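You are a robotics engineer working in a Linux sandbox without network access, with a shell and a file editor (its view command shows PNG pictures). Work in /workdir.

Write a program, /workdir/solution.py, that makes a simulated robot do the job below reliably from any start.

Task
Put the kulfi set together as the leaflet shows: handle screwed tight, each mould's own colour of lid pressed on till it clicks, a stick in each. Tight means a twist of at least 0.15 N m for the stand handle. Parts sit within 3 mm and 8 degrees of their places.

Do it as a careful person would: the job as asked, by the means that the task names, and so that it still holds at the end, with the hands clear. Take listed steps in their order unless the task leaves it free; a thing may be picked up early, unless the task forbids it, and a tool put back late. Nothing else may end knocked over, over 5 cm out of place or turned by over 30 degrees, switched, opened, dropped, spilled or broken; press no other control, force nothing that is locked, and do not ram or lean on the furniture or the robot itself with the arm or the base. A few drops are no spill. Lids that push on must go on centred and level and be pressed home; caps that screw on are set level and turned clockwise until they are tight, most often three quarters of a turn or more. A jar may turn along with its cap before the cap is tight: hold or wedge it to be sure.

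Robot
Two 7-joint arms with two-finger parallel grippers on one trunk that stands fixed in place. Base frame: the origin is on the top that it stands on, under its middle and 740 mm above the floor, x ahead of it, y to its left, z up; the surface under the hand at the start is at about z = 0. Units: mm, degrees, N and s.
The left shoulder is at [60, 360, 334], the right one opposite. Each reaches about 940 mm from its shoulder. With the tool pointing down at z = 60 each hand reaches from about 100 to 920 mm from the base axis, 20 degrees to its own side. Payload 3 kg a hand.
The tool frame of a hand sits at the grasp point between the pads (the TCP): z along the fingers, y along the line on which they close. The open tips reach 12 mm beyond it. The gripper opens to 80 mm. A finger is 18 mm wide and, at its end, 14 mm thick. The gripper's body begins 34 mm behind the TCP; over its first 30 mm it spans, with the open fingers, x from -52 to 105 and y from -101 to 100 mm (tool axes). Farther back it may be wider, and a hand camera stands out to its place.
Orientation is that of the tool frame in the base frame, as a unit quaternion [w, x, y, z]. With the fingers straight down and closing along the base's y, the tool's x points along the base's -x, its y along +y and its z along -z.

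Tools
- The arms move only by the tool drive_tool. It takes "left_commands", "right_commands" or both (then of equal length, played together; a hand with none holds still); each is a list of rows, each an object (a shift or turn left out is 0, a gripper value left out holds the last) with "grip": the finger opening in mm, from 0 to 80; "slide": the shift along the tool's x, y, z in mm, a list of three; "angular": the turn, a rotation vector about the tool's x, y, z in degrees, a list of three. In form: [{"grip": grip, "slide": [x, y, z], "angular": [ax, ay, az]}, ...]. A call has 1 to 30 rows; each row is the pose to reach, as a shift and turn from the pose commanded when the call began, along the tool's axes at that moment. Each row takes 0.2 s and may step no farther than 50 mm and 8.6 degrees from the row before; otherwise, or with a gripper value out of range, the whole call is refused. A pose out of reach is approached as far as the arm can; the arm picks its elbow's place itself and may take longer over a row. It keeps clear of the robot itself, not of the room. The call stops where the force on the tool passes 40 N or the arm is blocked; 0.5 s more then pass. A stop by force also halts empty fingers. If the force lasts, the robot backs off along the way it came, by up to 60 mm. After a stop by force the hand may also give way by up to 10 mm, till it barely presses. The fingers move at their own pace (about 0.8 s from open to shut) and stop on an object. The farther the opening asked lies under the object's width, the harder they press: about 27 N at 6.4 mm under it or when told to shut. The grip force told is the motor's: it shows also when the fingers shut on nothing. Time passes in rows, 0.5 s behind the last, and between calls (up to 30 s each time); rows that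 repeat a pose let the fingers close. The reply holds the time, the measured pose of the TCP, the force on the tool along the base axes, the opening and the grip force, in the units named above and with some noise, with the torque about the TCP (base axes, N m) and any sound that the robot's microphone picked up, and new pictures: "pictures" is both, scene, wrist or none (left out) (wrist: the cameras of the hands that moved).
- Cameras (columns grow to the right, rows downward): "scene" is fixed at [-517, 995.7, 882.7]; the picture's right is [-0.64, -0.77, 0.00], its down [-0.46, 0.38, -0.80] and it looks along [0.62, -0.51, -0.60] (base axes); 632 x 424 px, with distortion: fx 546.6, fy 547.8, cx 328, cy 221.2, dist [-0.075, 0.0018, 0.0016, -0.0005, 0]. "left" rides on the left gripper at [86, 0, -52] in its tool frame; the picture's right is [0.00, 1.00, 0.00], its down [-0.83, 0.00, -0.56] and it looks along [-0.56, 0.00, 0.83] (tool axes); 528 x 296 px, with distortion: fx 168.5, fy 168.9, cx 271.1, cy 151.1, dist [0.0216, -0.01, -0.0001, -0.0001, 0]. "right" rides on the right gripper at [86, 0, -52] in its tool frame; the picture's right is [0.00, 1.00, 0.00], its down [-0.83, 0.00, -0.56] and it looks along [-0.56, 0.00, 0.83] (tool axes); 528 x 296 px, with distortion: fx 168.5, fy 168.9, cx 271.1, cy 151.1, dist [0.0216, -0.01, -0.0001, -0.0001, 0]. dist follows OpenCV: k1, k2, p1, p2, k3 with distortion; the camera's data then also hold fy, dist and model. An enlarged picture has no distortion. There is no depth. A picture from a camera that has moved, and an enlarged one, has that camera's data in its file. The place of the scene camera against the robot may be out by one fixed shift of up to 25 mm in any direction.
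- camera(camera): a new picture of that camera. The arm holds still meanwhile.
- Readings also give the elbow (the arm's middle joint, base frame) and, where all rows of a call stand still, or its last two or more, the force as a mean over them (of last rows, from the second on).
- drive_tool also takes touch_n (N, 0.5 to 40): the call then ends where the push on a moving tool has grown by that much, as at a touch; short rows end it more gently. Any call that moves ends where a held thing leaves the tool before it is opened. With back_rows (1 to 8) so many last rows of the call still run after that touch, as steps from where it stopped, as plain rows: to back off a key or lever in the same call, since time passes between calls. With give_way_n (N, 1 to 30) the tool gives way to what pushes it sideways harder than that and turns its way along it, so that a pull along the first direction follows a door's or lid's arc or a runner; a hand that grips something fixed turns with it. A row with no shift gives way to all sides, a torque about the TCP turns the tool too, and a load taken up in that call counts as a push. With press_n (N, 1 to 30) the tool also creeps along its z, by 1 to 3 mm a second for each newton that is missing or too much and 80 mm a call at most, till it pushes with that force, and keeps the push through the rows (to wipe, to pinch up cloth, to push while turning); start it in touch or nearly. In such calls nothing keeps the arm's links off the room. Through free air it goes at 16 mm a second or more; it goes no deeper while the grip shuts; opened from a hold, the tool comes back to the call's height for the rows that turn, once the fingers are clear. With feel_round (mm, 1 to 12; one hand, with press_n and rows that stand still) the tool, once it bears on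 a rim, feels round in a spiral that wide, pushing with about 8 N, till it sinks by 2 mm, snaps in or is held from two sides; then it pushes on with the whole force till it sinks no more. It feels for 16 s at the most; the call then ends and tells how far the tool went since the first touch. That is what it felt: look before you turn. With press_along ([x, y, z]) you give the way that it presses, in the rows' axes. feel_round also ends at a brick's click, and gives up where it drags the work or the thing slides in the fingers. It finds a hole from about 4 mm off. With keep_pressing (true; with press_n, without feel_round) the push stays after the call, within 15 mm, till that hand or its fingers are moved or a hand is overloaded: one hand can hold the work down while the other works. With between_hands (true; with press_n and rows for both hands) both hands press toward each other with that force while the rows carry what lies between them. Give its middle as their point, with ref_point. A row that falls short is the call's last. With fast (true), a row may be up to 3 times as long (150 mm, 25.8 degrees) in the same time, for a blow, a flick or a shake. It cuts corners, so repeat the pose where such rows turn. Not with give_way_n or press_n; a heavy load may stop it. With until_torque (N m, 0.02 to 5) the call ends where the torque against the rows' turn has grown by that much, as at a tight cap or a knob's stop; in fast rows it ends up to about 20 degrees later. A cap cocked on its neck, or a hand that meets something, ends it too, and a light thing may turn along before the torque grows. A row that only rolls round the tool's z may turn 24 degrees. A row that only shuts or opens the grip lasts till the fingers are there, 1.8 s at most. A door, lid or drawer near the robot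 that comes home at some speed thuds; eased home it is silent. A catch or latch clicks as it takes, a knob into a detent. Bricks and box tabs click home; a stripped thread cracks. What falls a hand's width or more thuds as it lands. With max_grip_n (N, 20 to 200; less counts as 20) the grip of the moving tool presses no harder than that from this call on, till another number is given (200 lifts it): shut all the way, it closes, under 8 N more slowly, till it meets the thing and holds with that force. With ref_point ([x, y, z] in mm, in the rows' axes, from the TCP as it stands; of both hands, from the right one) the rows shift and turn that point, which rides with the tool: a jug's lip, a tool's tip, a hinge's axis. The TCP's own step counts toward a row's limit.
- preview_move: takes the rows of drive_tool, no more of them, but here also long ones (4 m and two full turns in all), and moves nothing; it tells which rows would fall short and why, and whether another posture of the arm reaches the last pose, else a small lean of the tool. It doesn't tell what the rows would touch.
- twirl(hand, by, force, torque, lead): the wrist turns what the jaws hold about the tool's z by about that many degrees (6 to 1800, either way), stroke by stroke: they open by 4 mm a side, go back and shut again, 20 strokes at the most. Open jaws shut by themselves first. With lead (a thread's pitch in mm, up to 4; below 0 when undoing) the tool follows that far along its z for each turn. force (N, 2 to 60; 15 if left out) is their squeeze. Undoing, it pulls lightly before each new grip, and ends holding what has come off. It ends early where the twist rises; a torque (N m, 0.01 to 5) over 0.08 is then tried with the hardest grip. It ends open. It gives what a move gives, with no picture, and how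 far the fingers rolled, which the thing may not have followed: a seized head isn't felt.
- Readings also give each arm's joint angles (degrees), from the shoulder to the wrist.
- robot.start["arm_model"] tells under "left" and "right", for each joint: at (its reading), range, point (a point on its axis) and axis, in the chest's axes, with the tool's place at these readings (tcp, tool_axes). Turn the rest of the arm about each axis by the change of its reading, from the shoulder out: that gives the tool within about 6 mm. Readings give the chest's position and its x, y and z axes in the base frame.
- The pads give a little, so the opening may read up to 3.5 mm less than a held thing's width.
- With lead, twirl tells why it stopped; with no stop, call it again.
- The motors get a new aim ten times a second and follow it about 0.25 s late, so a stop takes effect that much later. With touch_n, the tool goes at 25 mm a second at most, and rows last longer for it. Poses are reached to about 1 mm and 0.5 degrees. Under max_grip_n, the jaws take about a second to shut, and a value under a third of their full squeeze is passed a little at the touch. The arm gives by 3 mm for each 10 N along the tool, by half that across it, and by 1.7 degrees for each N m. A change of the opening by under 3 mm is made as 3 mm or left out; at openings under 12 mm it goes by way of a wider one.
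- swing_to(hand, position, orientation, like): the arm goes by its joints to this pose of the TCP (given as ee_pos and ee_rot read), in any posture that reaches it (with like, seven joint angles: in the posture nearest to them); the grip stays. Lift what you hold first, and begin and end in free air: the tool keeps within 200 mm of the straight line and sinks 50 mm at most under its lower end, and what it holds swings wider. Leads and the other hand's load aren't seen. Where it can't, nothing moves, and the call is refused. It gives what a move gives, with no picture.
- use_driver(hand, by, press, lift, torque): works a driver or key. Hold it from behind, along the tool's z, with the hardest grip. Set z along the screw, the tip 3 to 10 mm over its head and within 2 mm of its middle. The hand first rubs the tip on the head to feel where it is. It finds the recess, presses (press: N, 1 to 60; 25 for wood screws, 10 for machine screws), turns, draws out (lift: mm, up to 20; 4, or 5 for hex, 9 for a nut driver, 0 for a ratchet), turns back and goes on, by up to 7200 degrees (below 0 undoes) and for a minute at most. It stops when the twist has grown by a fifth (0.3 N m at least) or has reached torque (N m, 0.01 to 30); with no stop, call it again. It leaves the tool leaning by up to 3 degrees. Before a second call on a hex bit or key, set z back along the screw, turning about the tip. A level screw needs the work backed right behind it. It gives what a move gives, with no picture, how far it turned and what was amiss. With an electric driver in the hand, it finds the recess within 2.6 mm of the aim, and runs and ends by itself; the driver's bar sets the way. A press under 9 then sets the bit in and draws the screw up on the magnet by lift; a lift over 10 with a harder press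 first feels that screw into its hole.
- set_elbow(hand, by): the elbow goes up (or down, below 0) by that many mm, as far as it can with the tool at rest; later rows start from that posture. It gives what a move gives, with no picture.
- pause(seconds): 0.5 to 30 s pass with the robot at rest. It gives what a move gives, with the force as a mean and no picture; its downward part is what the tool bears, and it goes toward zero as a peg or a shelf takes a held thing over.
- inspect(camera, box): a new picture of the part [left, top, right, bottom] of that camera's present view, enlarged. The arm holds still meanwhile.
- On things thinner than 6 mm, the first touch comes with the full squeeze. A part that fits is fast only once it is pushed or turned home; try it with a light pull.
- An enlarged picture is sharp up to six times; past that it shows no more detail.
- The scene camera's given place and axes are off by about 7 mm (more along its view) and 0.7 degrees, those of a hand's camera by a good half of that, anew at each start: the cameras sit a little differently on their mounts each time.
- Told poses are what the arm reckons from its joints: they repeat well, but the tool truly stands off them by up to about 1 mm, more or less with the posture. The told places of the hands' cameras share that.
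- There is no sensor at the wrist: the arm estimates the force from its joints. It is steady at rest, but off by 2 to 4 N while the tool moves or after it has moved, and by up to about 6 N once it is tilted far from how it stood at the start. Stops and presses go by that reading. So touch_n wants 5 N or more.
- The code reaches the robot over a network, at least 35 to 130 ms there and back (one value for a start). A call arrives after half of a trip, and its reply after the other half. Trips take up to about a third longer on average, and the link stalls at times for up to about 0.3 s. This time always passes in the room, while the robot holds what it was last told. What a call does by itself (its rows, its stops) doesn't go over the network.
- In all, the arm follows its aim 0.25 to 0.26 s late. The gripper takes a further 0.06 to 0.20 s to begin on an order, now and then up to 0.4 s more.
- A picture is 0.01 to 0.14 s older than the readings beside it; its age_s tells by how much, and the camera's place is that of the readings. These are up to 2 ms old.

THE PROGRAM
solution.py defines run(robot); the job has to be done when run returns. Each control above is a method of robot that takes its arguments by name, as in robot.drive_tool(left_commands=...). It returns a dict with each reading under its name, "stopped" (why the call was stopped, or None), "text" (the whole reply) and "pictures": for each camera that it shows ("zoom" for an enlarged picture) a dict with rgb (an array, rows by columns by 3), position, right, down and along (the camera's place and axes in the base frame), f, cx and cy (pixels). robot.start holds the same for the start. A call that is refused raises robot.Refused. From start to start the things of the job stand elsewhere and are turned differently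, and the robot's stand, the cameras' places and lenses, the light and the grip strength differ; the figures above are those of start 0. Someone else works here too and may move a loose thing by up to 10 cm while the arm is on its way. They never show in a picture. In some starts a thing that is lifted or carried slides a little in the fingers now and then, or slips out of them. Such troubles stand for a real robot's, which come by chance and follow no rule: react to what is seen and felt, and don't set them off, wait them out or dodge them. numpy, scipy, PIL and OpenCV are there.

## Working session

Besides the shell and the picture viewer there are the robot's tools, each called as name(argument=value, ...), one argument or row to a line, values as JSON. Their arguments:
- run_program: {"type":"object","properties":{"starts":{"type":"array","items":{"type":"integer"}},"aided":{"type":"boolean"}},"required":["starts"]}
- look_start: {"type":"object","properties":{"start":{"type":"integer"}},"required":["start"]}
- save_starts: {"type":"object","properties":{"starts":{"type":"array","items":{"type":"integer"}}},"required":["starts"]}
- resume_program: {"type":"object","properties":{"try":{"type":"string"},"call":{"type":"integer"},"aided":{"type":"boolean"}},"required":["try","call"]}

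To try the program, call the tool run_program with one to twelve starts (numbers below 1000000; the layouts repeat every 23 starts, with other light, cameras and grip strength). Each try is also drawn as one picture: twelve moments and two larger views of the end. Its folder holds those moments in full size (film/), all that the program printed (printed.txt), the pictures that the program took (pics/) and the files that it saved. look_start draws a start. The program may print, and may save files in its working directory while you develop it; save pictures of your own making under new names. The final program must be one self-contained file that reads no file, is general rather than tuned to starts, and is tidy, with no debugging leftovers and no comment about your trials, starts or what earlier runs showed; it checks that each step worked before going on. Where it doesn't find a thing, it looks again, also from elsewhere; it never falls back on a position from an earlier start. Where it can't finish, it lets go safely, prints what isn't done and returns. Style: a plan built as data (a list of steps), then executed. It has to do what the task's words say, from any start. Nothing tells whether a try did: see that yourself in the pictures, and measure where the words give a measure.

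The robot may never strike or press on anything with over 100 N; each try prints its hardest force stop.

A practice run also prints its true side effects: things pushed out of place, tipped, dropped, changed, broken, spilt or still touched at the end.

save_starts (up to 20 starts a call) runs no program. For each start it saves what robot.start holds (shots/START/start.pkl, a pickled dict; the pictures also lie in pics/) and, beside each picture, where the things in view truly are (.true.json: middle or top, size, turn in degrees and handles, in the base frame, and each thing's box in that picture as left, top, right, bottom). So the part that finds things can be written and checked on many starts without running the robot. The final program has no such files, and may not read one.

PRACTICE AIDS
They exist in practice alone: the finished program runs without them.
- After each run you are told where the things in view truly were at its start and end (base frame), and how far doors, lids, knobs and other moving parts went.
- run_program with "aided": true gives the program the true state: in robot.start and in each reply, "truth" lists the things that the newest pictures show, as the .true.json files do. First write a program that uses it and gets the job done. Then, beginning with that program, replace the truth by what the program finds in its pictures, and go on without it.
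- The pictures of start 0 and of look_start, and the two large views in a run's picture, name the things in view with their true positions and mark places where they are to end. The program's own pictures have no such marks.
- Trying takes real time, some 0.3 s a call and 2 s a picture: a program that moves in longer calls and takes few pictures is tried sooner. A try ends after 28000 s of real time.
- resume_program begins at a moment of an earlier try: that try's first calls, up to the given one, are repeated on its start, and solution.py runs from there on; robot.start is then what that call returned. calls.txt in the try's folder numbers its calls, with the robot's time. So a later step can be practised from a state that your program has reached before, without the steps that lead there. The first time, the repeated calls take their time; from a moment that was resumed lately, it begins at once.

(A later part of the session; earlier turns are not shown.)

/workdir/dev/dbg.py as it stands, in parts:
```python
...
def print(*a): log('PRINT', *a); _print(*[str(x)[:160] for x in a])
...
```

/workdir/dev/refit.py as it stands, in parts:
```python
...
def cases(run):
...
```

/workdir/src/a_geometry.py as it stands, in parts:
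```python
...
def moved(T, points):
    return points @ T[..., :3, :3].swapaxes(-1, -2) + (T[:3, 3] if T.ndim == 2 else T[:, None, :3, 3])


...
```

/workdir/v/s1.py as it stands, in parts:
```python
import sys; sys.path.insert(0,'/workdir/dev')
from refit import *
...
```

View /workdir/start0/pics/000_scene.png

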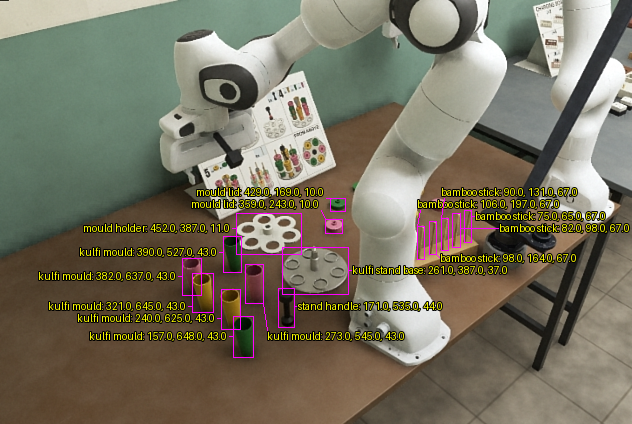

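```bash
cd /workdir; for r in 020_start1 020_start3 020_start19 020_start5; do echo "=== $r"; grep -E "TROUBLE|FAILED|heard|stop |set_down|REFUSED" runs/$r/log.txt | grep -v "stop (left\|stop row.* \[\] z" | cut -c1-230 | head -50; done
```

```text
=== 020_start1
152   set_down handle at [ 42. 756.  44.] lean 0
194   turn_handle stop False turned 211
218   turn_handle stop False turned 439
240   turn_handle stop False turned 667
264   turn_handle stop False turned 895
286   turn_handle stop False turned 1122
311   turn_handle stop False turned 1350
330   turn_handle stop True turned 1455
343   turn_handle stop True turned 1457
586   #346 stop row 10:  ['heard: snap'] z 106.4 F [1.1, 0.9, 1.3] gap 13.0
630   #374 stop row 14:  ['heard: snap'] z 107.3 F [-1.2, 0.2, 1.2] gap 12.4
660   #387 stop row 26: the held thing left the tool; the commanded pose is now the measured one ['heard: thud'] z 206.8 F [-2.0, 0.5, 1.9] gap 0.0
660 TROUBLE press a yellow lid on mould 3 the arm stopped: stopped in row 26 (left hand): the held thing left the tool; the commanded pose is now the measured one
694 TROUBLE press a yellow lid on mould 3 the yellow lid is not where it was
759   #453 stop row 10:  ['heard: snap'] z 106.3 F [0.5, 0.5, 2.8] gap 13.0
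787   #466 stop row 17: the held thing left the tool; the commanded pose is now the measured one ['heard: thud'] z 207.1 F [-1.1, -0.7, 1.6] gap 0.0
787 TROUBLE press a pink lid on mould 4 the arm stopped: stopped in row 17 (left hand): the held thing left the tool; the commanded pose is now the measured one
845   #503 stop row 10:  ['heard: snap'] z 106.4 F [0.5, 0.3, 2.6] gap 13.2
878   #522 stop row 7:  ['heard: snap'] z 106.6 F [0.9, -0.2, 2.6] gap 13.2
890 TROUBLE press a yellow lid on mould 6 the arm stopped: stopped in row 6 (left hand): the force on the tool changed by as much as was asked; the commanded pose now lies on the row's line, as far along as the tool got
923 TROUBLE press a yellow lid on mould 6 the arm stopped: stopped in row 6 (left hand): the force on the tool changed by as much as was asked; the commanded pose now lies on the row's line, as far along as the tool got
960 TROUBLE press a yellow lid on mould 6 the arm stopped: stopped in row 6 (left hand): the force on the tool changed by as much as was asked; the commanded pose now lies on the row's line, as far along as the tool got
960 PRINT FAILED press a yellow lid on mould 6
1068   #630 stop row 19: the held thing left the tool; the commanded pose is now the measured one ['heard: thud'] z 241.0 F [-0.4, -1.1, 1.5] gap 0.0
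1068 TROUBLE put a stick in lid 2 the arm stopped: stopped in row 19 (left hand): the held thing left the tool; the commanded pose is now the measured one
1195 TROUBLE put a stick in lid 3 the stick does not stay put in the fingers
1231 TROUBLE put a stick in lid 3 the stick does not stay put in the fingers
1247   #750 stop row 10: the held thing left the tool; the commanded pose is now the measured one ['heard: thud'] z 319.0 F [-1.7, 0.3, 1.1] gap 0.3
1247 TROUBLE put a stick in lid 3 the stick is not in the fingers
1247 PRINT FAILED put a stick in lid 3
1307 TROUBLE put a stick in lid 4 the stick does not stay put in the fingers
1330   #811 stop None ['heard: thud'] z 126.4 F [-1.0, -0.5, 0.3] gap 79.9
1367 TROUBLE put a stick in lid 4 the stick is not in the fingers
1460 TROUBLE put a stick in lid 4 no way there
1460 PRINT FAILED put a stick in lid 4
1486   #913 stop None ['heard: thud, thud'] z 126.2 F [-1.3, -0.4, 1.1] gap 79.9
1492 TROUBLE put a stick in lid 5 no way there
1538 TROUBLE put a stick in lid 5 the arm stopped: stopped in row 6 (left hand): the force on the tool changed by as much as was asked; the commanded pose now lies on the row's line, as far along as the tool got
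=== 020_start3
134 TROUBLE start the handle on its stud the handle is not where it was
186   set_down handle at [105. 756.  44.] lean 0
254   turn_handle stop False turned 211
278   turn_handle stop False turned 439
300   turn_handle stop False turned 667
324   turn_handle stop False turned 895
348   turn_handle stop False turned 1122
372   turn_handle stop False turned 1350
392   turn_handle stop True turned 1456
408   turn_handle stop True turned 1465
538   set_down pink mould at [312.  666.   42.5] lean 0
666   #405 stop row 8:  ['heard: snap'] z 107.2 F [0.7, 1.3, 2.3] gap 12.9
682 TROUBLE press a green lid on mould 2 the arm stopped: stopped in row 6 (left hand): the force on the tool changed by as much as was asked; the commanded pose now lies on the row's line, as far along as the tool got
735   #449 stop row 9:  ['heard: snap'] z 107.0 F [-0.3, 0.9, 2.2] gap 13.3
770   #468 stop row 8:  ['heard: snap'] z 107.1 F [-0.2, 0.3, 2.7] gap 13.3
795   set_down pink lid at [384.  126.    9.6] lean 0
825   #502 stop row 8:  ['heard: snap'] z 106.9 F [-1.1, 0.2, 4.8] gap 13.3
864 TROUBLE press a green lid on mould 5 the green lid is not to be seen in the fingers
894 TROUBLE press a green lid on mould 5 the green lid is not to be seen in the fingers
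925 TROUBLE press a green lid on mould 5 the green lid is not to be seen in the fingers
925 PRINT FAILED press a green lid on mould 5
950 TROUBLE press a yellow lid on mould 6 the green lid is not to be seen in the fingers
975 TROUBLE press a yellow lid on mould 6 the green lid is not to be seen in the fingers
1001 TROUBLE press a yellow lid on mould 6 the green lid is not to be seen in the fingers
1001 PRINT FAILED press a yellow lid on mould 6
1026 TROUBLE put a stick in lid 1 the green lid is not to be seen in the fingers
1051 TROUBLE put a stick in lid 1 the green lid is not to be seen in the fingers
1076 TROUBLE put a stick in lid 1 the green lid is not to be seen in the fingers
1076 PRINT FAILED put a stick in lid 1
1102 TROUBLE put a stick in lid 2 the green lid is not to be seen in the fingers
1130 TROUBLE put a stick in lid 2 the green lid is not to be seen in the fingers
1159 TROUBLE put a stick in lid 2 the green lid is not to be seen in the fingers
1159 PRINT FAILED put a stick in lid 2
1185 TROUBLE put a stick in lid 3 the green lid is not to be seen in the fingers
1211 TROUBLE put a stick in lid 3 the green lid is not to be seen in the fingers
1237 TROUBLE put a stick in lid 3 the green lid is not to be seen in the fingers
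1237 PRINT FAILED put a stick in lid 3
1262 TROUBLE put a stick in lid 4 the green lid is not to be seen in the fingers
1288 TROUBLE put a stick in lid 4 the green lid is not to be seen in the fingers
1314 TROUBLE put a stick in lid 4 the green lid is not to be seen in the fingers
1314 PRINT FAILED put a stick in lid 4
=== 020_start19
135   set_down handle at [456. 333.  44.] lean 0
169   turn_handle stop False turned 212
194   turn_handle stop False turned 441
216   turn_handle stop False turned 669
239   turn_handle stop False turned 897
263   turn_handle stop False turned 1126
288   turn_handle stop False turned 1354
307   turn_handle stop True turned 1469
321   turn_handle stop True turned 1469
525   set_down yellow mould at [267.  702.   42.5] lean 0
592   #333 stop row 8:  ['heard: snap'] z 106.4 F [0.1, -0.4, 2.3] gap 12.6
625   #352 stop row 9:  ['heard: snap'] z 106.1 F [-1.4, 1.2, 2.5] gap 13.0
651   #366 stop row 15: the held thing left the tool; the commanded pose is now the measured one ['heard: thud'] z 166.1 F [-0.7, -0.2, -0.1] gap 0.0
651 TROUBLE press a yellow lid on mould 3 the arm stopped: stopped in row 15 (left hand): the held thing left the tool; the commanded pose is now the measured one
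752   #430 stop row 12:  ['heard: snap'] z 106.9 F [0.3, 0.4, 1.7] gap 12.6
787   #449 stop row 9:  ['heard: snap'] z 107.0 F [0.6, 0.0, 1.9] gap 12.8
822   #468 stop row 9:  ['heard: snap'] z 106.4 F [-0.8, -0.4, 1.9] gap 12.7
824 TROUBLE press a yellow lid on mould 6 no lid can be taken
877 TROUBLE press a yellow lid on mould 6 no lid can be taken
928 TROUBLE press a yellow lid on mould 6 no lid can be taken
928 PRINT FAILED press a yellow lid on mould 6
=== 020_start5
154   set_down handle at [114. 756.  44.] lean 0
189   turn_handle stop False turned 209
214   turn_handle stop False turned 436
236   turn_handle stop False turned 664
261   turn_handle stop False turned 893
285   turn_handle stop False turned 1121
307   turn_handle stop False turned 1349
327   turn_handle stop True turned 1481
343   turn_handle stop True turned 1486
625   #356 stop row 8:  ['heard: snap'] z 106.6 F [-0.1, -1.9, 1.1] gap 13.1
659   #375 stop row 9:  ['heard: snap'] z 106.9 F [-1.7, -0.8, 1.6] gap 12.5
694   #394 stop row 8:  ['heard: snap'] z 106.9 F [-0.6, -1.4, -0.7] gap 13.1
727   #413 stop row 8:  ['heard: snap'] z 106.6 F [1.9, -2.1, 1.2] gap 13.4
766   #433 stop row 9:  ['heard: snap'] z 106.7 F [-0.4, -1.9, 1.4] gap 12.8
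807   #461 stop row 9:  ['heard: snap'] z 106.6 F [-2.4, -4.2, 1.3] gap 13.4
```

```bash
cd /workdir; sed -n 1,400p runs/020_start5/log.txt | cut -c1-200 | awk 'NR<60 || (NR>100 && NR<125) || (NR>175 && NR<205) || (NR>270 && NR<300)'; wc -l runs/020_start5/log.txt; ls runs/020_start5 | head; ls shots/0
```

```text
0 STEP #0 lift the right arm out of the way cpu 0
5 STEP #2 find the parts cpu 0
10   go [ 70 340 320   0   0  35] q=[-47 -14 -22 132  -3  95   4] e659 off=[-0.1 -0.3 -0.5]
12   go [ 30 400 320   0   0  15] q=[-26 -16  -3 135  -1  75   1] e661 off=[ 0.5 -0.3 -0.2]
15   go [  5 340 320   0   0  38] q=[-14 -10   8 131   1  98  -1] e660 off=[ 0.1 -0.7  0.3]
18   go [-40 400 320   0   0  15] q=[  7 -18  31 135   8  76  -8] e656 off=[-0.4  0.1 -0.2]
20   go [-62 340 320   0   0  35] q=[ 18 -17  41 132   7  95  -9] e655 off=[-0.1  0.2 -0.3]
23   go [-62 340 320 -70   0  20] q=[ 38 -36  30 150  -2  69 -69] e632 off=[ 0.4 -0.2 -0.5]
23   take_stock missing [] l-(712,310) bw(180,51) bw(237,354) ly(354,-45) ly(285,30) lp(264,-90) my(267,636) my(378,744) lg(393,105) mg(222,771) lp(276,132) mp(315,525) lg(432,21) hw(447,252) mg(438,5
23 STEP #21 calibrate the camera cpu 6
34   go [-16 334 230   0   0   0] q=[  0 -31  17 164  12  46  -9] e646 off=[-0.3  0.4 -0.2]
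34   fit0 #24 holder q=0.97 d=[-0.8 -2.   0.2] [-0.6 -0.2 -1.6] | err [ 3.2 -3.   0.2] tilt 0 yaw 0.4
38   go [-18 392 142  63   0   0] q=[-18  -5  38 157   7  27  58] e655 off=[-0.   0.1 -0.2]
38   fit1 #27 holder q=0.98 d=[ 0.5  3.3 -0.4] [-0.1 -0.6 -0. ] | err [ 3.8  0.2 -0.4] tilt 0 yaw 0.4
42   go [-15 443 137   0   0  25] q=[-17  16  32 130  -9  62   7] e618 off=[-0.4  0.5  0.1]
42   fit2 #30 holder q=0.98 d=[-1.8 -2.3 -1.2] [-0.5 -0.3  0.2] | err [ 2.1 -2.2 -1.2] tilt 0 yaw 0.6
46   go [-13 396 142 -78   0   0] q=[-18  -4  32 157   5  27 -81] e655 off=[-0.6  0.1 -0.2]
46   fit3 #33 holder q=0.97 d=[-2.5 -0.2 -0. ] [-0.5  0.5 -0.2] | err [-0.4 -2.5 -0. ] tilt 0 yaw 0.4
49   go [ -14  413  142 -142    0    0] q=[ -13   -1   28  154    1   27 -142] e652 off=[-0.   0.1 -0.6]
49   fit4 #36 holder q=0.97 d=[-0.7  2.7 -0.3] [ 0.2  0.5 -0. ] | err [-1.2  0.1 -0.3] tilt 0 yaw 0.4
49   take_stock missing [] l-(715,310) bw(180,54) bw(237,357) lp(261,-90) ly(354,-45) ly(285,33) my(264,639) lp(276,135) hw(444,252) lg(393,108) lg(429,21) my(378,747) mg(222,774) mg(435,537) mp(315,5
49 STEP #36 slide the base clear of the arm cpu 13
61   go [ -1 230 103   0   0  30] q=[-46 -10  50 166  10  51  -8] e654 off=[ 0.   0.  -0.1]
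61   fit5 #39 base q=0.85 d=[1.  1.8 0.6] [ -0.    0.  -11.9] | err [ 1.  -0.2  0.6] tilt 0 yaw 0.1
61   work_spot [282. 360.   0.] [] leaflet 267
68   go [  0 178  45 -12   0  45] q=[-46  -5  53 166  -1  62  -6] e653 off=[-0.6  0.1 -0.2]
68   fit6 #42 base q=0.81 d=[0.2 0.1 0.2] [-0.  -0.  -0.1] | err [ 1.1 -0.1  0.7] tilt 0 yaw 0.0
73   take_hold base at [238.1 358.9   0.7] gap 20.5
80   go [  0 275 103   0   0  30] q=[-51  -1  51 158   1  52  -1] e651 off=[-0.2 -0.1  0. ]
80   fit7 #51 base q=0.86 d=[-0.   0.6 -0. ] [-0.   0.  -0.1] | err [ 0.7 -0.4  0.7] tilt 0 yaw -0.1
80 STEP #51 seat the holder on the base cpu 18
82   go [  0 275 103   0   0  30] q=[-51  -1  51 158   1  52  -1] e651 off=[-0.   0.1 -0. ]
82   fit8 #54 base q=0.86 d=[-0.  0. -0.] [-0.  0.  0.] | err [ 0.7 -0.4  0.7] tilt 0 yaw -0.1
87   go [-16 399  20 -39   0  35] q=[-28  30  50 132 -42  70   0] e581 off=[ 0.1 -0.1  0. ]
87   fit9 #57 holder q=0.97 d=[0.2 0.6 0.9] [-0.  -0.  -1.8] | err [ 1.2 -0.4  0.9] tilt 0 yaw 0.2
91   take_hold holder at [444.2 252.6   0.9] gap 25.3
97   go [  0 222  64  18   0  35] q=[-53 -12  51 164  19  60  -3] e654 off=[0.4 0.  0.3]
97   fit10 #64 holder q=0.91 d=[ 0.2  0.1 -0. ] [ 0.  -0.1 -0.1] | err [ 1.3 -0.2  1. ] tilt 0 yaw -0.3
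105   #68 stop row 24:  [] z 64.5 F [-0.5, 0.0, -0.5] gap 25.3
105   lower -0.3
111   go [  0 246 157   0   0  15] q=[-35 -33  44 172  28  54 -20] e631 off=[ 0.5 -0.3  0.1]
111   fit11 #74 holder q=0.91 d=[-0.1 -0.7  0.4] [-0.  -0.  -0.2] | err [ 1.6 -0.1  1.1] tilt 0 yaw -0.3
111 STEP #74 slide the stand into easy reach cpu 20
113   go [  0 246 158   0   0  15] q=[-35 -33  44 172  28  54 -20] e631 off=[ 0.5  0.4 -0.5]
113   fit12 #77 holder q=0.91 d=[-0.  -0.   0.1] [-0. -0.  0.] | err [ 1.6 -0.1  1.2] tilt 0 yaw -0.3
113   work_spot [420. 252.   0.] [] leaflet 149
117   go [  0 222  65  18   0  35] q=[-49 -13  47 164  19  62  -2] e655 off=[ 0.2 -0.2  0.5]
117   fit13 #80 holder q=0.92 d=[-0.1  0.2  0.1] [ 0. -0. -0.] | err [1.5 0.1 1.3] tilt 0 yaw -0.3
122   take_hold holder at [281.5 360.1  45.3] gap 25.3
131   go [-17 370 161   0   0   0] q=[-31 -17  53 160  26  33 -18] e651 off=[ 0.2  0.2 -0.1]
131   fit14 #89 holder q=0.91 d=[ 0.  -0.9  0.1] [-0.  -0.   0.3] | err [ 0.8 -0.3  1.4] tilt 0 yaw 0.0
131 STEP #89 start the handle on its stud cpu 23
137   go [ 79 196  82  -7   0  35] q=[-88 -17  13 168   1  63  -6] e660 off=[ 0.   0.1 -0.4]
137   fit15 #92 handle q=0.43 d=[2.5 2.8 0.4] [-0. -0.  0.] | err [0.5 0.8 0.4] tilt 0
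142   take_hold handle at [101.5 554.8   0.4] gap 28.8
147   go [ 82 400  82 -12   0  35] q=[-92  18  13 130 -10  68  -2] e611 off=[ 0.7  0.8 -0.4]
147   fit16 #99 handle q=0.60 d=[-1.7 -0.2  2.2] [0.1 0.1 0. ] | err [ 0.1 -1.1  1.8] tilt 1
151   #101 stop row 9:  [] z 82.2 F [0.0, -0.5, -0.8] gap 28.8
151   lower 1.6
325   #188 stop row 18: the torque grew by the amount asked; the commanded pose is now the measured one [] z 148.4 F [-0.1, -3.5, 0.3] gap 28.8
327   turn_handle stop True turned 1481
334   go [-17 378 149  68   0   0] q=[-50 -38  73 156  50  50  32] e598 off=[0.3 0.4 0.2]
334   fit26 #194 holder q=0.85 d=[ 3.1 -0.8 -0.2] [-0.  -0.   1.6] | err [ 0.8 -0.4  1. ] tilt 0 yaw -0.2
339   #197 force [-7.0, -0.8, 20.3] twist 0.27 grip 25.0 z 148.8
341   #198 stop row 4: the torque grew by the amount asked; the commanded pose is now the measured one [] z 147.9 F [-1.2, -1.9, 1.2] gap 28.8
343   turn_handle stop True turned 1486
346   go [-17 381 149  68   0   0] q=[-49 -35  72 155  48  48  34] e608 off=[ 0.2  0.  -0.1]
346   fit27 #204 holder q=0.85 d=[1.9 0.2 0.1] [-0.  -0.   0.5] | err [ 0.7 -0.3  1.1] tilt 0 yaw 0.3
346 STEP #204 stand a pink mould in seat 1 cpu 33
356   go [ 32 302  85  -8   0  15] q=[-73 -18  46 163  15  46 -19] e652 off=[-0.2  0.  -0.2]
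356   fit28 #207 pink mould q=0.78 d=[-0.7  3.4  0.6] [ 0. -0.  0.] | err [1.3 0.4 0.1] tilt 0
360   take_hold pink mould at [314.3 525.4   0.6] gap 37.4
371   go [-23 418  93  -6   0  15] q=[-67 -19  91 141  20  56 -21] e632 off=[-0.2 -0.1  0.5]
371   fit29 #214 pink mould q=0.72 d=[-0.7  0.   0.5] [-0.1 -0.4 -0. ] | err [0.9 0.1 1.6] tilt 0
371   fit30 #215 holder q=0.90 d=[-0.4 -0.5 -0.2] [-0. -0.  0.] | err [ 0.3 -0.8  0.9] tilt 0 yaw 0.3
380   #218 stop row 27:  [] z 92.2 F [0.1, -1.7, 1.4] gap 37.4
380   lower -0.1
382   fit31 #221 pink mould q=0.85 d=[-0.8  1.1  0.8] [0.  0.1 0. ] | err [ 1.  -0.5  1.2] tilt 0
382 STEP #221 stand a green mould in seat 2 cpu 42
382   preview left hand would fall short: row 22, 23, 24, 25, 26 (row 22: joint 1 at its end (1 is at the shoulder); short by 12.0 mm and 2.0 degrees; another posture of the arm reaches the last pose)
382   preview left hand would fall short: row 28 (row 28: joint 1 at its end (1 is at the shoulder); short by 59.0 mm and 0.0 degrees; another posture of the arm reaches the last pose)
382   preview left hand would fall short: row 22, 23, 24, 25, 26, 27 (row 22: joint 1 at its end (1 is at the shoulder); short by 9.0 mm and 1.0 degrees; another posture of the arm reaches the last po
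397   go [ 69 445  85 -33   0  15] q=[-164  -52   98  135   49   65  -66] e520 off=[-0.2  0.3  0.3]
569   take_hold yellow mould at [379.3 745.2   0.6] gap 37.4
581   go [-25 363  92 -46   0  15] q=[-44 -38  78 153  34  54 -68] e595 off=[-0.2 -0.1 -0.2]
581   fit53 #332 yellow mould q=0.75 d=[-1.2  0.8  0.7] [ 0.1 -0.9  0. ] | err [ 1.3 -1.   0.8] tilt 1
581   fit54 #333 holder q=0.82 d=[ 0.6 -0.6  0.1] [-0.  -0.  -0.1] | err [ 0.9 -0.6  0.9] tilt 0 yaw 0.2
590   #336 stop row 26:  [] z 91.9 F [-1.3, -0.6, 1.0] gap 37.1
590   lower -0.2
592   fit55 #339 yellow mould q=0.85 d=[0.1 1.6 0.8] [ 0. -0. -0.] | err [ 1.4 -0.4  1.1] tilt 0
592 STEP #339 press a pink lid on mould 1 cpu 77
604   go [-66 493  25  -6   0   0] q=[-82 -20 151 138  22  26 -22] e605 off=[-0.3 -0.1 -0.1]
604   fit56 #344 pink lid q=0.78 d=[1.2 2.6 0.4] [-0.  0. -0.] 
609   take_hold pink lid at [262.2 -87.4   0.4] gap 13.1
616   go [-23 418 109 -13   0   0] q=[-40 -11  65 152  18  34 -26] e651 off=[-0.4  0.5 -0. ]
616   fit57 #351 pink lid q=0.76 d=[-0.9  0.2  1.7] [ 0.1 -2.1  0. ] 
616   fit58 #352 pink mould q=0.85 d=[-0.6 -0.1  0.1] [0. 0. 0.] | err [ 0.8 -0.5  1.3] tilt 0
623   #355 stop row 13:  [] z 108.2 F [0.2, -1.6, 0.8] gap 13.1
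623   lower 0.8
625   #356 stop row 8:  ['heard: snap'] z 106.6 F [-0.1, -1.9, 1.1] gap 13.1
628   fit59 #359 pink lid q=0.75 d=[ 0.6  0.4 -0.5] [0.1 0.1 0. ] 
628 STEP #359 press a green lid on mould 2 cpu 84
638   go [-43 501  25  -5   0   0] q=[ -8  28  47 134 -41  32  23] e585 off=[-0.2  0.4 -0.1]
638   fit60 #363 green lid q=0.73 d=[0. 1. 0.] [ 0.  0. -0.] 
642   take_hold green lid at [429.  22.   0.] gap 12.5
650   go [-16 439 108  40   0   0] q=[-34  -3  50 149   4  33  37] e652 off=[ 0.3 -0.3 -0. ]
650   fit61 #370 green lid q=0.64 d=[0.4 0.4 1.1] [ 0.1  2.4 -0. ] 
650   fit62 #371 green mould q=0.86 d=[0.1 0.5 0.1] [-0. -0.  0.] | err [0.6 0.8 1. ] tilt 0
657   #374 stop row 13:  [] z 108.1 F [-0.9, -1.6, 1.8] gap 12.5
657   lower 1.2
659   #375 stop row 9:  ['heard: snap'] z 106.9 F [-1.7, -0.8, 1.6] gap 12.5
662   fit63 #378 green lid q=0.87 d=[ 0.5  0.2 -0.3] [-0.   0.1 -0. ] 
908   #499 stop row 8:  [] z 125.9 F [-0.2, -2.4, 0.4] gap 5.4
908   lower 1.8
910   fit89 #502 stick q=0.80 d=[-0.1  0.4  0. ] [-0.3 -0.5  0. ] | err [0.6 0.4 0.6] tilt 0
910 STEP #502 put a stick in lid 3 cpu 163
928   go [-69 345 120 -15   0   0] q=[ 40 -22  33 164  20  36 -29] e653 off=[-0.4 -0.2  0. ]
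928   fit90 #506 stick q=0.69 d=[-1.1  2.9 -0.1] [-0. -0.  0.] | err [ 0.6  3.1 -0.6] tilt 0
933   take_hold stick at [181.6  40.1   3.9] gap 5.4
943   go [-10 410 127  18   0   0] q=[ -6 -17  16 151   6  46  14] e659 off=[ 0.1 -0.2 -0.2]
943   fit91 #513 stick q=0.84 d=[ 1.1 -0.   5.6] [ 0.  -0.7  0. ] | err [-1.4 -0.6  5.1] tilt 0
943   fit92 #514 yellow lid q=0.85 d=[ 0.7  0.9 -0.1] [-0.  0. -0.] 
954   #518 stop row 5:  [] z 126.2 F [-0.3, -0.5, 0.1] gap 5.4
954   lower 3.8
957   fit93 #521 stick q=0.95 d=[-0.4 -0.2 -0.1] [ 0.2 -0.2 -0. ] | err [0.  0.  0.5] tilt 1
957 STEP #521 put a stick in lid 4 cpu 181
972   go [-68 312 120  -4   0   0] q=[ 43 -29  31 170  24  38 -21] e645 off=[ 0.1 -0.4  0.3]
972   fit94 #525 stick q=0.84 d=[-0.8 -0.5 -0.1] [-0.  0.  0.] | err [ 0.5 -0.7 -0.6] tilt 0
976   take_hold stick at [176.5  70.3   3.9] gap 5.4
986   go [ -9 353 127 -18   0   0] q=[  4 -27   5 161   3  47 -20] e652 off=[-0.2  0.3 -0.1]
986   fit95 #532 stick q=0.74 d=[0.5 0.3 2.9] [ 0.1  0.5 -0. ] | err [1.1 0.4 2.4] tilt 0
986   fit96 #533 pink lid q=0.73 d=[ 0.4  0.8 -0. ] [-0.  0.  0.] | err [ 1.4 -0.3  0.7] tilt 0
997   #537 stop row 8:  [] z 125.6 F [-0.1, -0.9, -0.3] gap 5.4
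997   lower 1.6
1000   fit97 #540 stick q=0.86 d=[ 0.2 -0.  -0. ] [-0.7 -1.   0. ] | err [ 1.9 -0.6  0.6] tilt 0
1000 STEP #540 put a stick in lid 5 cpu 195
1010   go [-66 279 120  -6   0  35] q=[ 33 -12  35 153   3  72  -8] e657 off=[-0.1  0.3  0.5]
1010   fit98 #544 stick q=0.87 d=[-1.  -0.6 -0. ] [-0. -0. -0.] | err [ 1.  -0.2 -0.5] tilt 0
1015   take_hold stick at [171.  103.8   4. ] gap 5.4
1022   go [ -18  327  127 -105    0   35] q=[ 22 -32  11 166 -39  51 -65] e645 off=[-0.1 -0.1 -0.4]
1022   fit99 #551 stick q=0.85 d=[-0.9 -0.  -0.3] [ 0.  -0.5  0. ] | err [ 1.  -0.3 -0.4] tilt 0
315 runs/020_start5/log.txt
calls.txt
debug.pkl
film
film.png
log.txt
pics
printed.txt
solution.py
pics
start.pkl
```

```bash
cd /workdir; ls runs/020_start1/film runs/020_start1/pics | head -40; grep -n "" runs/020_start3/log.txt | sed -n '/press a green lid on mould 5/,+14p' | head -30 | cut -c1-220; echo; grep -n "" runs/020_start1/log.txt | awk -F: '$1>0' | sed -n '/press a yellow lid on mould 6 cpu/,+22p' | head -30 | cut -c1-250
```

```text
runs/020_start1/film:
00_0s.png
01_50s.png
02_98s.png
03_156s.png
04_259s.png
05_409s.png
06_563s.png
07_733s.png
08_903s.png
09_1116s.png
10_1375s.png
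11_1614s.png

runs/020_start1/pics:
000_left.json
000_left.png
000_right.json
000_right.png
000_scene.json
000_scene.png
007_left.json
007_left.png
011_left.json
011_left.png
014_left.json
014_left.png
018_left.json
018_left.png
021_left.json
021_left.png
025_left.json
025_left.png
030_zoom.json
030_zoom.png
033_zoom.json
033_zoom.png
037_zoom.json
037_zoom.png
040_zoom.json
276:828 STEP #505 press a green lid on mould 5 cpu 127
277:841   go [ -59  392   25 -109    0    0] q=[  5  11  48 156 -27  18 -89] e634 off=[ 0.1  0.4 -0.3]
278:841   fit83 #510 green lid q=0.54 d=[-2.1 -0.6 -0.1] [-0. -0. -0.] 
279:845   #513 stop row 1: the force on the tool passed its limit at 40 N (the readings are from after the stop); the commanded pose is now  [] z 25.7 F [0.6, 0.7, 1.7] gap 13.3
280:845   take_hold green lid at [258.9  23.4  -0.1] gap 13.3
281:864   go [ 27 343 108  75   0   0] q=[-80 -30  61 163  42  41  46] e628 off=[ 0.5 -0.4 -0.4]
282:864   fit84 #519 green lid q=0.08 d=[-0.1  0.   0.3] [ 0. -0. -0.] 
283:864   fit85 #520 green lid q=0.17 d=[ 7.5  0.  16.3] [-0.  27.4  0. ] 
284:864 TROUBLE press a green lid on mould 5 the green lid is not to be seen in the fingers
285:869   go [ 70 340 320   0   0  35] q=[-86 -13  16 132   2  95  -3] e660 off=[-0.2  0.1 -0.5]
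286:872   go [ 30 400 320   0   0  15] q=[-68 -19  35 135  10  76  -9] e655 off=[ 0.4 -0.3  0. ]
287:874   go [  5 340 320   0   0  38] q=[-56 -16  48 130   7  98  -9] e653 off=[-0.7 -0.7 -0.4]
288:877   go [-40 400 320   0   0  15] q=[-26 -33  59 134  24  81 -23] e621 off=[-0.  -0.5  0.1]
289:879   go [-62 340 320   0   0  35] q=[-12 -35  66 131  19 100 -26] e611 off=[-0.4  0.3 -0.1]
290:882   go [-62 340 320 -70   0  20] q=[ 20 -45  46 150  12  70 -82] e597 off=[-0.2  0.4  0. ]
292:882 STEP #539 press a green lid on mould 5 cpu 137
293:894   go [ 27 343 108  75   0   0] q=[-71 -25  51 164  33  37  52] e643 off=[-0.3  0.   0.1]
294:894   fit86 #543 green lid q=0.08 d=[-0.4 -0.  -0.2] [ 0.  -0.1  0. ] 
295:894   fit87 #544 green lid q=0.15 d=[ 6.8 -0.1 16.4] [ 0.  25.5 -0. ] 
296:894 TROUBLE press a green lid on mould 5 the green lid is not to be seen in the fingers
297:900   go [ 70 340 320   0   0  35] q=[-80 -13   9 132   1  95  -2] e660 off=[-0.9  0.  -0.5]
298:902   go [ 30 400 320   0   0  15] q=[-59 -18  27 135   7  76  -7] e657 off=[ 0.1 -0.1 -0.4]
299:904   go [  5 340 320   0   0  38] q=[-47 -14  40 130   5  98  -7] e656 off=[-0.1  0.2  0.1]
300:907   go [-40 400 320   0   0  15] q=[-21 -30  55 134  21  80 -20] e632 off=[-0.9  0.2  0. ]
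301:909   go [-62 340 320   0   0  35] q=[ -9 -31  64 132  17  99 -22] e623 off=[-0.4 -0.1 -0.5]
302:912   go [-62 340 320 -70   0  20] q=[ 23 -43  44 150  10  70 -79] e605 off=[-0.   0.1 -0.1]
303:912   take_stock missing [] l-(706,381) bw(177,48)
304:912 STEP #563 press a green lid on mould 5 cpu 141
305:925   go [ 27 343 108  75   0   0] q=[-66 -23  45 165  29  35  55] e648 off=[-0.1  0.3 -0.3]
306:925   fit88 #567 green lid q=0.07 d=[-0.3  0.  -0.6] [-0.  -0.1 -0. ] 

288:881 STEP #525 press a yellow lid on mould 6 cpu 133
289:887   go [ -11  510   29 -145    0   25] q=[ 41  23 -35 140 -62   1 -83] e600 off=[-0.3  0.2 -0.4]
290:887   fit84 #529 yellow lid q=0.50 d=[-4.9 -0.4  0.1] [-0.  0. -0.] 
291:890   #531 stop row 6:  [] z 33.5 F [-3.6, 2.2, 4.8] gap 25.1
292:890 TROUBLE press a yellow lid on mould 6 the arm stopped: stopped in row 6 (left hand): the force on the tool changed by as much as was asked; the commanded pose now lies on the row's line, as far along as the tool got
293:898   go [-62 340 320 -70   0  20] q=[ 58 -31  12 150 -12  70 -59] e646 off=[-0.2  0.1 -0.3]
294:901   go [-62 340 320   0   0  35] q=[ 44 -13  17 132   2  95  -3] e660 off=[ 0.3 -0.4  0.2]
295:903   go [-40 400 320   0   0  15] q=[ 33 -16   7 135   2  76  -2] e660 off=[ 0.6 -0.3 -0.3]
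296:906   go [  5 340 320   0   0  38] q=[ 10 -11 -14 131  -1  98   2] e659 off=[-0.4 -0.  -0.2]
297:908   go [ 30 400 320   0   0  15] q=[  0 -18 -28 135  -7  76   7] e657 off=[-0.6  0.  -0.1]
298:910   go [ 70 340 320   0   0  35] q=[-21 -18 -46 132  -8  96  10] e652 off=[-0.4 -0.4 -0.2]
299:910   take_stock missing [] l-(709,222) bw(141,54)
300:910 STEP #551 press a yellow lid on mould 6 cpu 135
301:920   go [-11 506  26  11   0   0] q=[ 19  19  -7 136   5  25   7] e606 off=[-0.3 -0.6 -0.2]
302:920   fit85 #554 yellow lid q=0.39 d=[5.2 1.2 0.3] [ 0. -0.  0.] 
303:923   #556 stop row 6:  [] z 31.0 F [-1.5, 0.6, 2.9] gap 25.9
304:923 TROUBLE press a yellow lid on mould 6 the arm stopped: stopped in row 6 (left hand): the force on the tool changed by as much as was asked; the commanded pose now lies on the row's line, as far along as the tool got
305:932   go [-62 340 320 -70   0  20] q=[ 55 -32  14 151 -11  70 -60] e644 off=[-0.1 -0.1  0.2]
306:935   go [-62 340 320   0   0  35] q=[ 41 -13  20 132   3  95  -4] e659 off=[ 0.1 -0.3  0.2]
307:937   go [-40 400 320   0   0  15] q=[ 30 -16  10 135   2  76  -2] e660 off=[-0.4  0.2  0.1]
308:940   go [  5 340 320   0   0  38] q=[  7 -11 -11 131  -1  98   2] e660 off=[-0.5 -0.   0. ]
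309:942   go [ 30 400 320   0   0  15] q=[ -6 -17 -22 135  -6  76   5] e659 off=[-0.1 -0.3  0.4]
310:945   go [ 70 340 320   0   0  35] q=[-24 -18 -43 132  -7  96   9] e654 off=[-0.3 -0.3  0.1]
312:945 STEP #576 press a yellow lid on mould 6 cpu 139
313:956   go [ -11  511   29 -145    0   25] q=[ 32  21 -26 138 -71   5 -76] e603 off=[-0.4 -0.2  0.4]
314:956   fit86 #580 yellow lid q=0.49 d=[-4.7 -1.6  0. ] [-0.  0. -0.] 
315:960   #582 stop row 6:  [] z 33.5 F [-1.3, 1.3, 3.6] gap 25.9
316:960 TROUBLE press a yellow lid on mould 6 the arm stopped: stopped in row 6 (left hand): the force on the tool changed by as much as was asked; the commanded pose now lies on the row's line, as far along as the tool got
317:960 PRINT FAILED press a yellow lid on mould 6
318:967   go [-62 340 320 -70   0  20] q=[ 52 -32  17 150 -10  70 -62] e643 off=[0.3 0.2 0.2]
```

View /workdir/runs/020_start19/film.png

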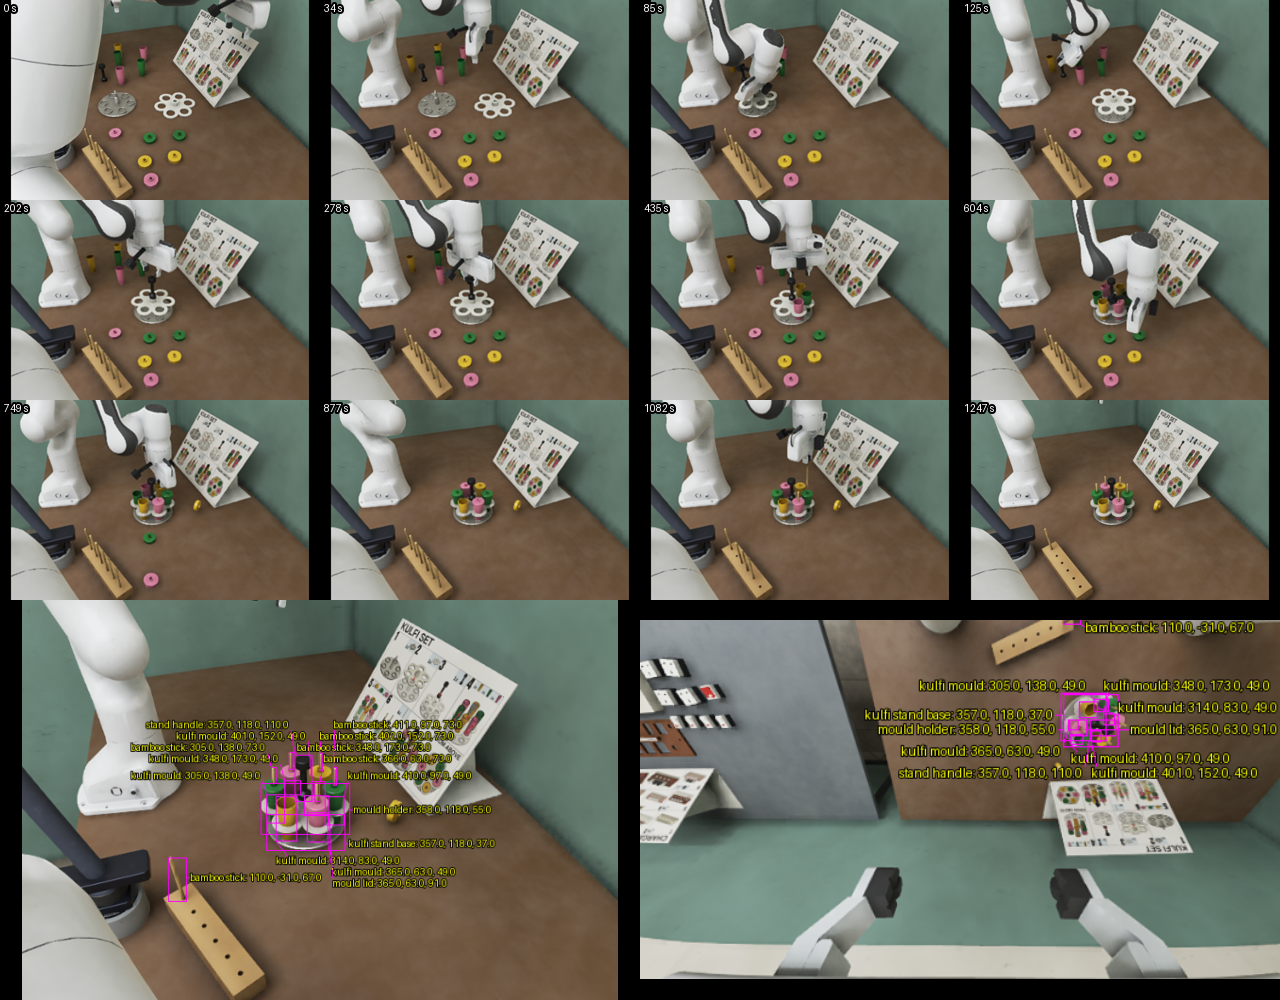

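```bash
cd /workdir; cat > v/s2.py <<'E'
import sys; sys.path.insert(0,'/workdir/dev')
from refit import *
ims=[]
for run in ('020_start1','020_start5','020_start19'):
    for k,f,v,th,others,truth,held in cases(run):
        if th.kind!='stick' or not held or truth is None: continue
        im=np.ascontiguousarray(f['picture']['rgb'][...,::-1]); 
        print(run,k,im.shape,round(f['picture']['f']),'tilt',round(float(np.degrees(np.arctan2(v.hand[2,0],-v.hand[2,2])))),'truth in hand',moved(inv(v.hand),truth), 'q',round(f['q'],2))
        im=cv2.resize(im,None,fx=400/im.shape[0],fy=400/im.shape[0]); w=im.shape[1]; im=im[:,max(0,w//2-60):w//2+60].copy()
        im=cv2.copyMakeBorder(im,0,0,0,122-im.shape[1],cv2.BORDER_CONSTANT)
        cv2.putText(im,f'{run[9:]}:{k}',(2,12),0,.45,(0,0,255),1); ims.append(im)
while len(ims)%12: ims.append(ims[0]*0)
cv2.imwrite('v/a.png',np.vstack([np.hstack(ims[i:i+12]) for i in range(0,len(ims),12)]))
E
python3 v/s2.py
```

```text
020_start1 88 (296, 528, 3) 357 tilt 0 truth in hand [-1.4 -0.2 53.9] q 0.75
020_start1 95 (296, 528, 3) 354 tilt 0 truth in hand [-1.2 -0.2 52.7] q 0.73
020_start1 99 (296, 528, 3) 438 tilt 15 truth in hand [-20.   -0.5  71.2] q 0.55
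020_start1 101 (296, 528, 3) 416 tilt 11 truth in hand [-19.9  -0.2  70.8] q 0.61
020_start1 103 (296, 528, 3) 437 tilt 12 truth in hand [-16.4  -0.8  58.8] q 0.46
020_start1 105 (296, 528, 3) 409 tilt 8 truth in hand [-16.2  -0.3  59.7] q 0.61
020_start1 107 (296, 528, 3) 416 tilt 12 truth in hand [-16.5  -0.5  59. ] q 0.57
020_start1 109 (296, 528, 3) 415 tilt 8 truth in hand [-17.5  -0.7  59.7] q 0.64
020_start1 111 (296, 528, 3) 449 tilt 14 truth in hand [-16.8  -0.3  59.6] q 0.62
020_start1 113 (296, 528, 3) 449 tilt 10 truth in hand [-17.3  -0.5  59.9] q 0.69
020_start1 118 (296, 528, 3) 438 tilt 15 truth in hand [-13.9  -1.1  51.5] q 0.72
020_start1 120 (296, 528, 3) 406 tilt 11 truth in hand [-13.3  -0.3  50.9] q 0.92
020_start1 122 (296, 528, 3) 438 tilt 15 truth in hand [-13.8  -0.3  51.9] q 0.77
020_start1 161 (296, 528, 3) 244 tilt -46 truth in hand [29.7 -0.3 46.7] q 0.67
020_start5 83 (296, 528, 3) 357 tilt 0 truth in hand [ 0.3 -1.  54.3] q 0.85
020_start5 87 (296, 528, 3) 354 tilt -1 truth in hand [-0.1 -0.1 53.4] q 0.85
020_start5 91 (296, 528, 3) 357 tilt 0 truth in hand [-3.1  0.6 53.8] q 0.84
020_start5 95 (296, 528, 3) 354 tilt 0 truth in hand [ 0.5 -0.7 52.9] q 0.74
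020_start19 83 (296, 528, 3) 352 tilt 0 truth in hand [ 1.  -0.1 53.1] q 0.69
020_start19 85 (296, 528, 3) 331 tilt -6 truth in hand [ 0.9  0.5 53.8] q 0.56
020_start19 87 (296, 528, 3) 354 tilt 0 truth in hand [ 1.1 -0.1 53.6] q 0.67
020_start19 91 (296, 528, 3) 354 tilt 0 truth in hand [ 0.7  0.3 53.8] q 0.56
020_start19 93 (296, 528, 3) 342 tilt -5 truth in hand [ 0.2  0.  53.4] q 0.75
020_start19 95 (296, 528, 3) 357 tilt 0 truth in hand [ 0.6  0.  53. ] q 0.85
020_start19 99 (296, 528, 3) 354 tilt 0 truth in hand [-0.1 -0.5 54. ] q 0.65
020_start19 107 (296, 528, 3) 352 tilt 0 truth in hand [ 0.5  0.6 53.9] q 0.83
```

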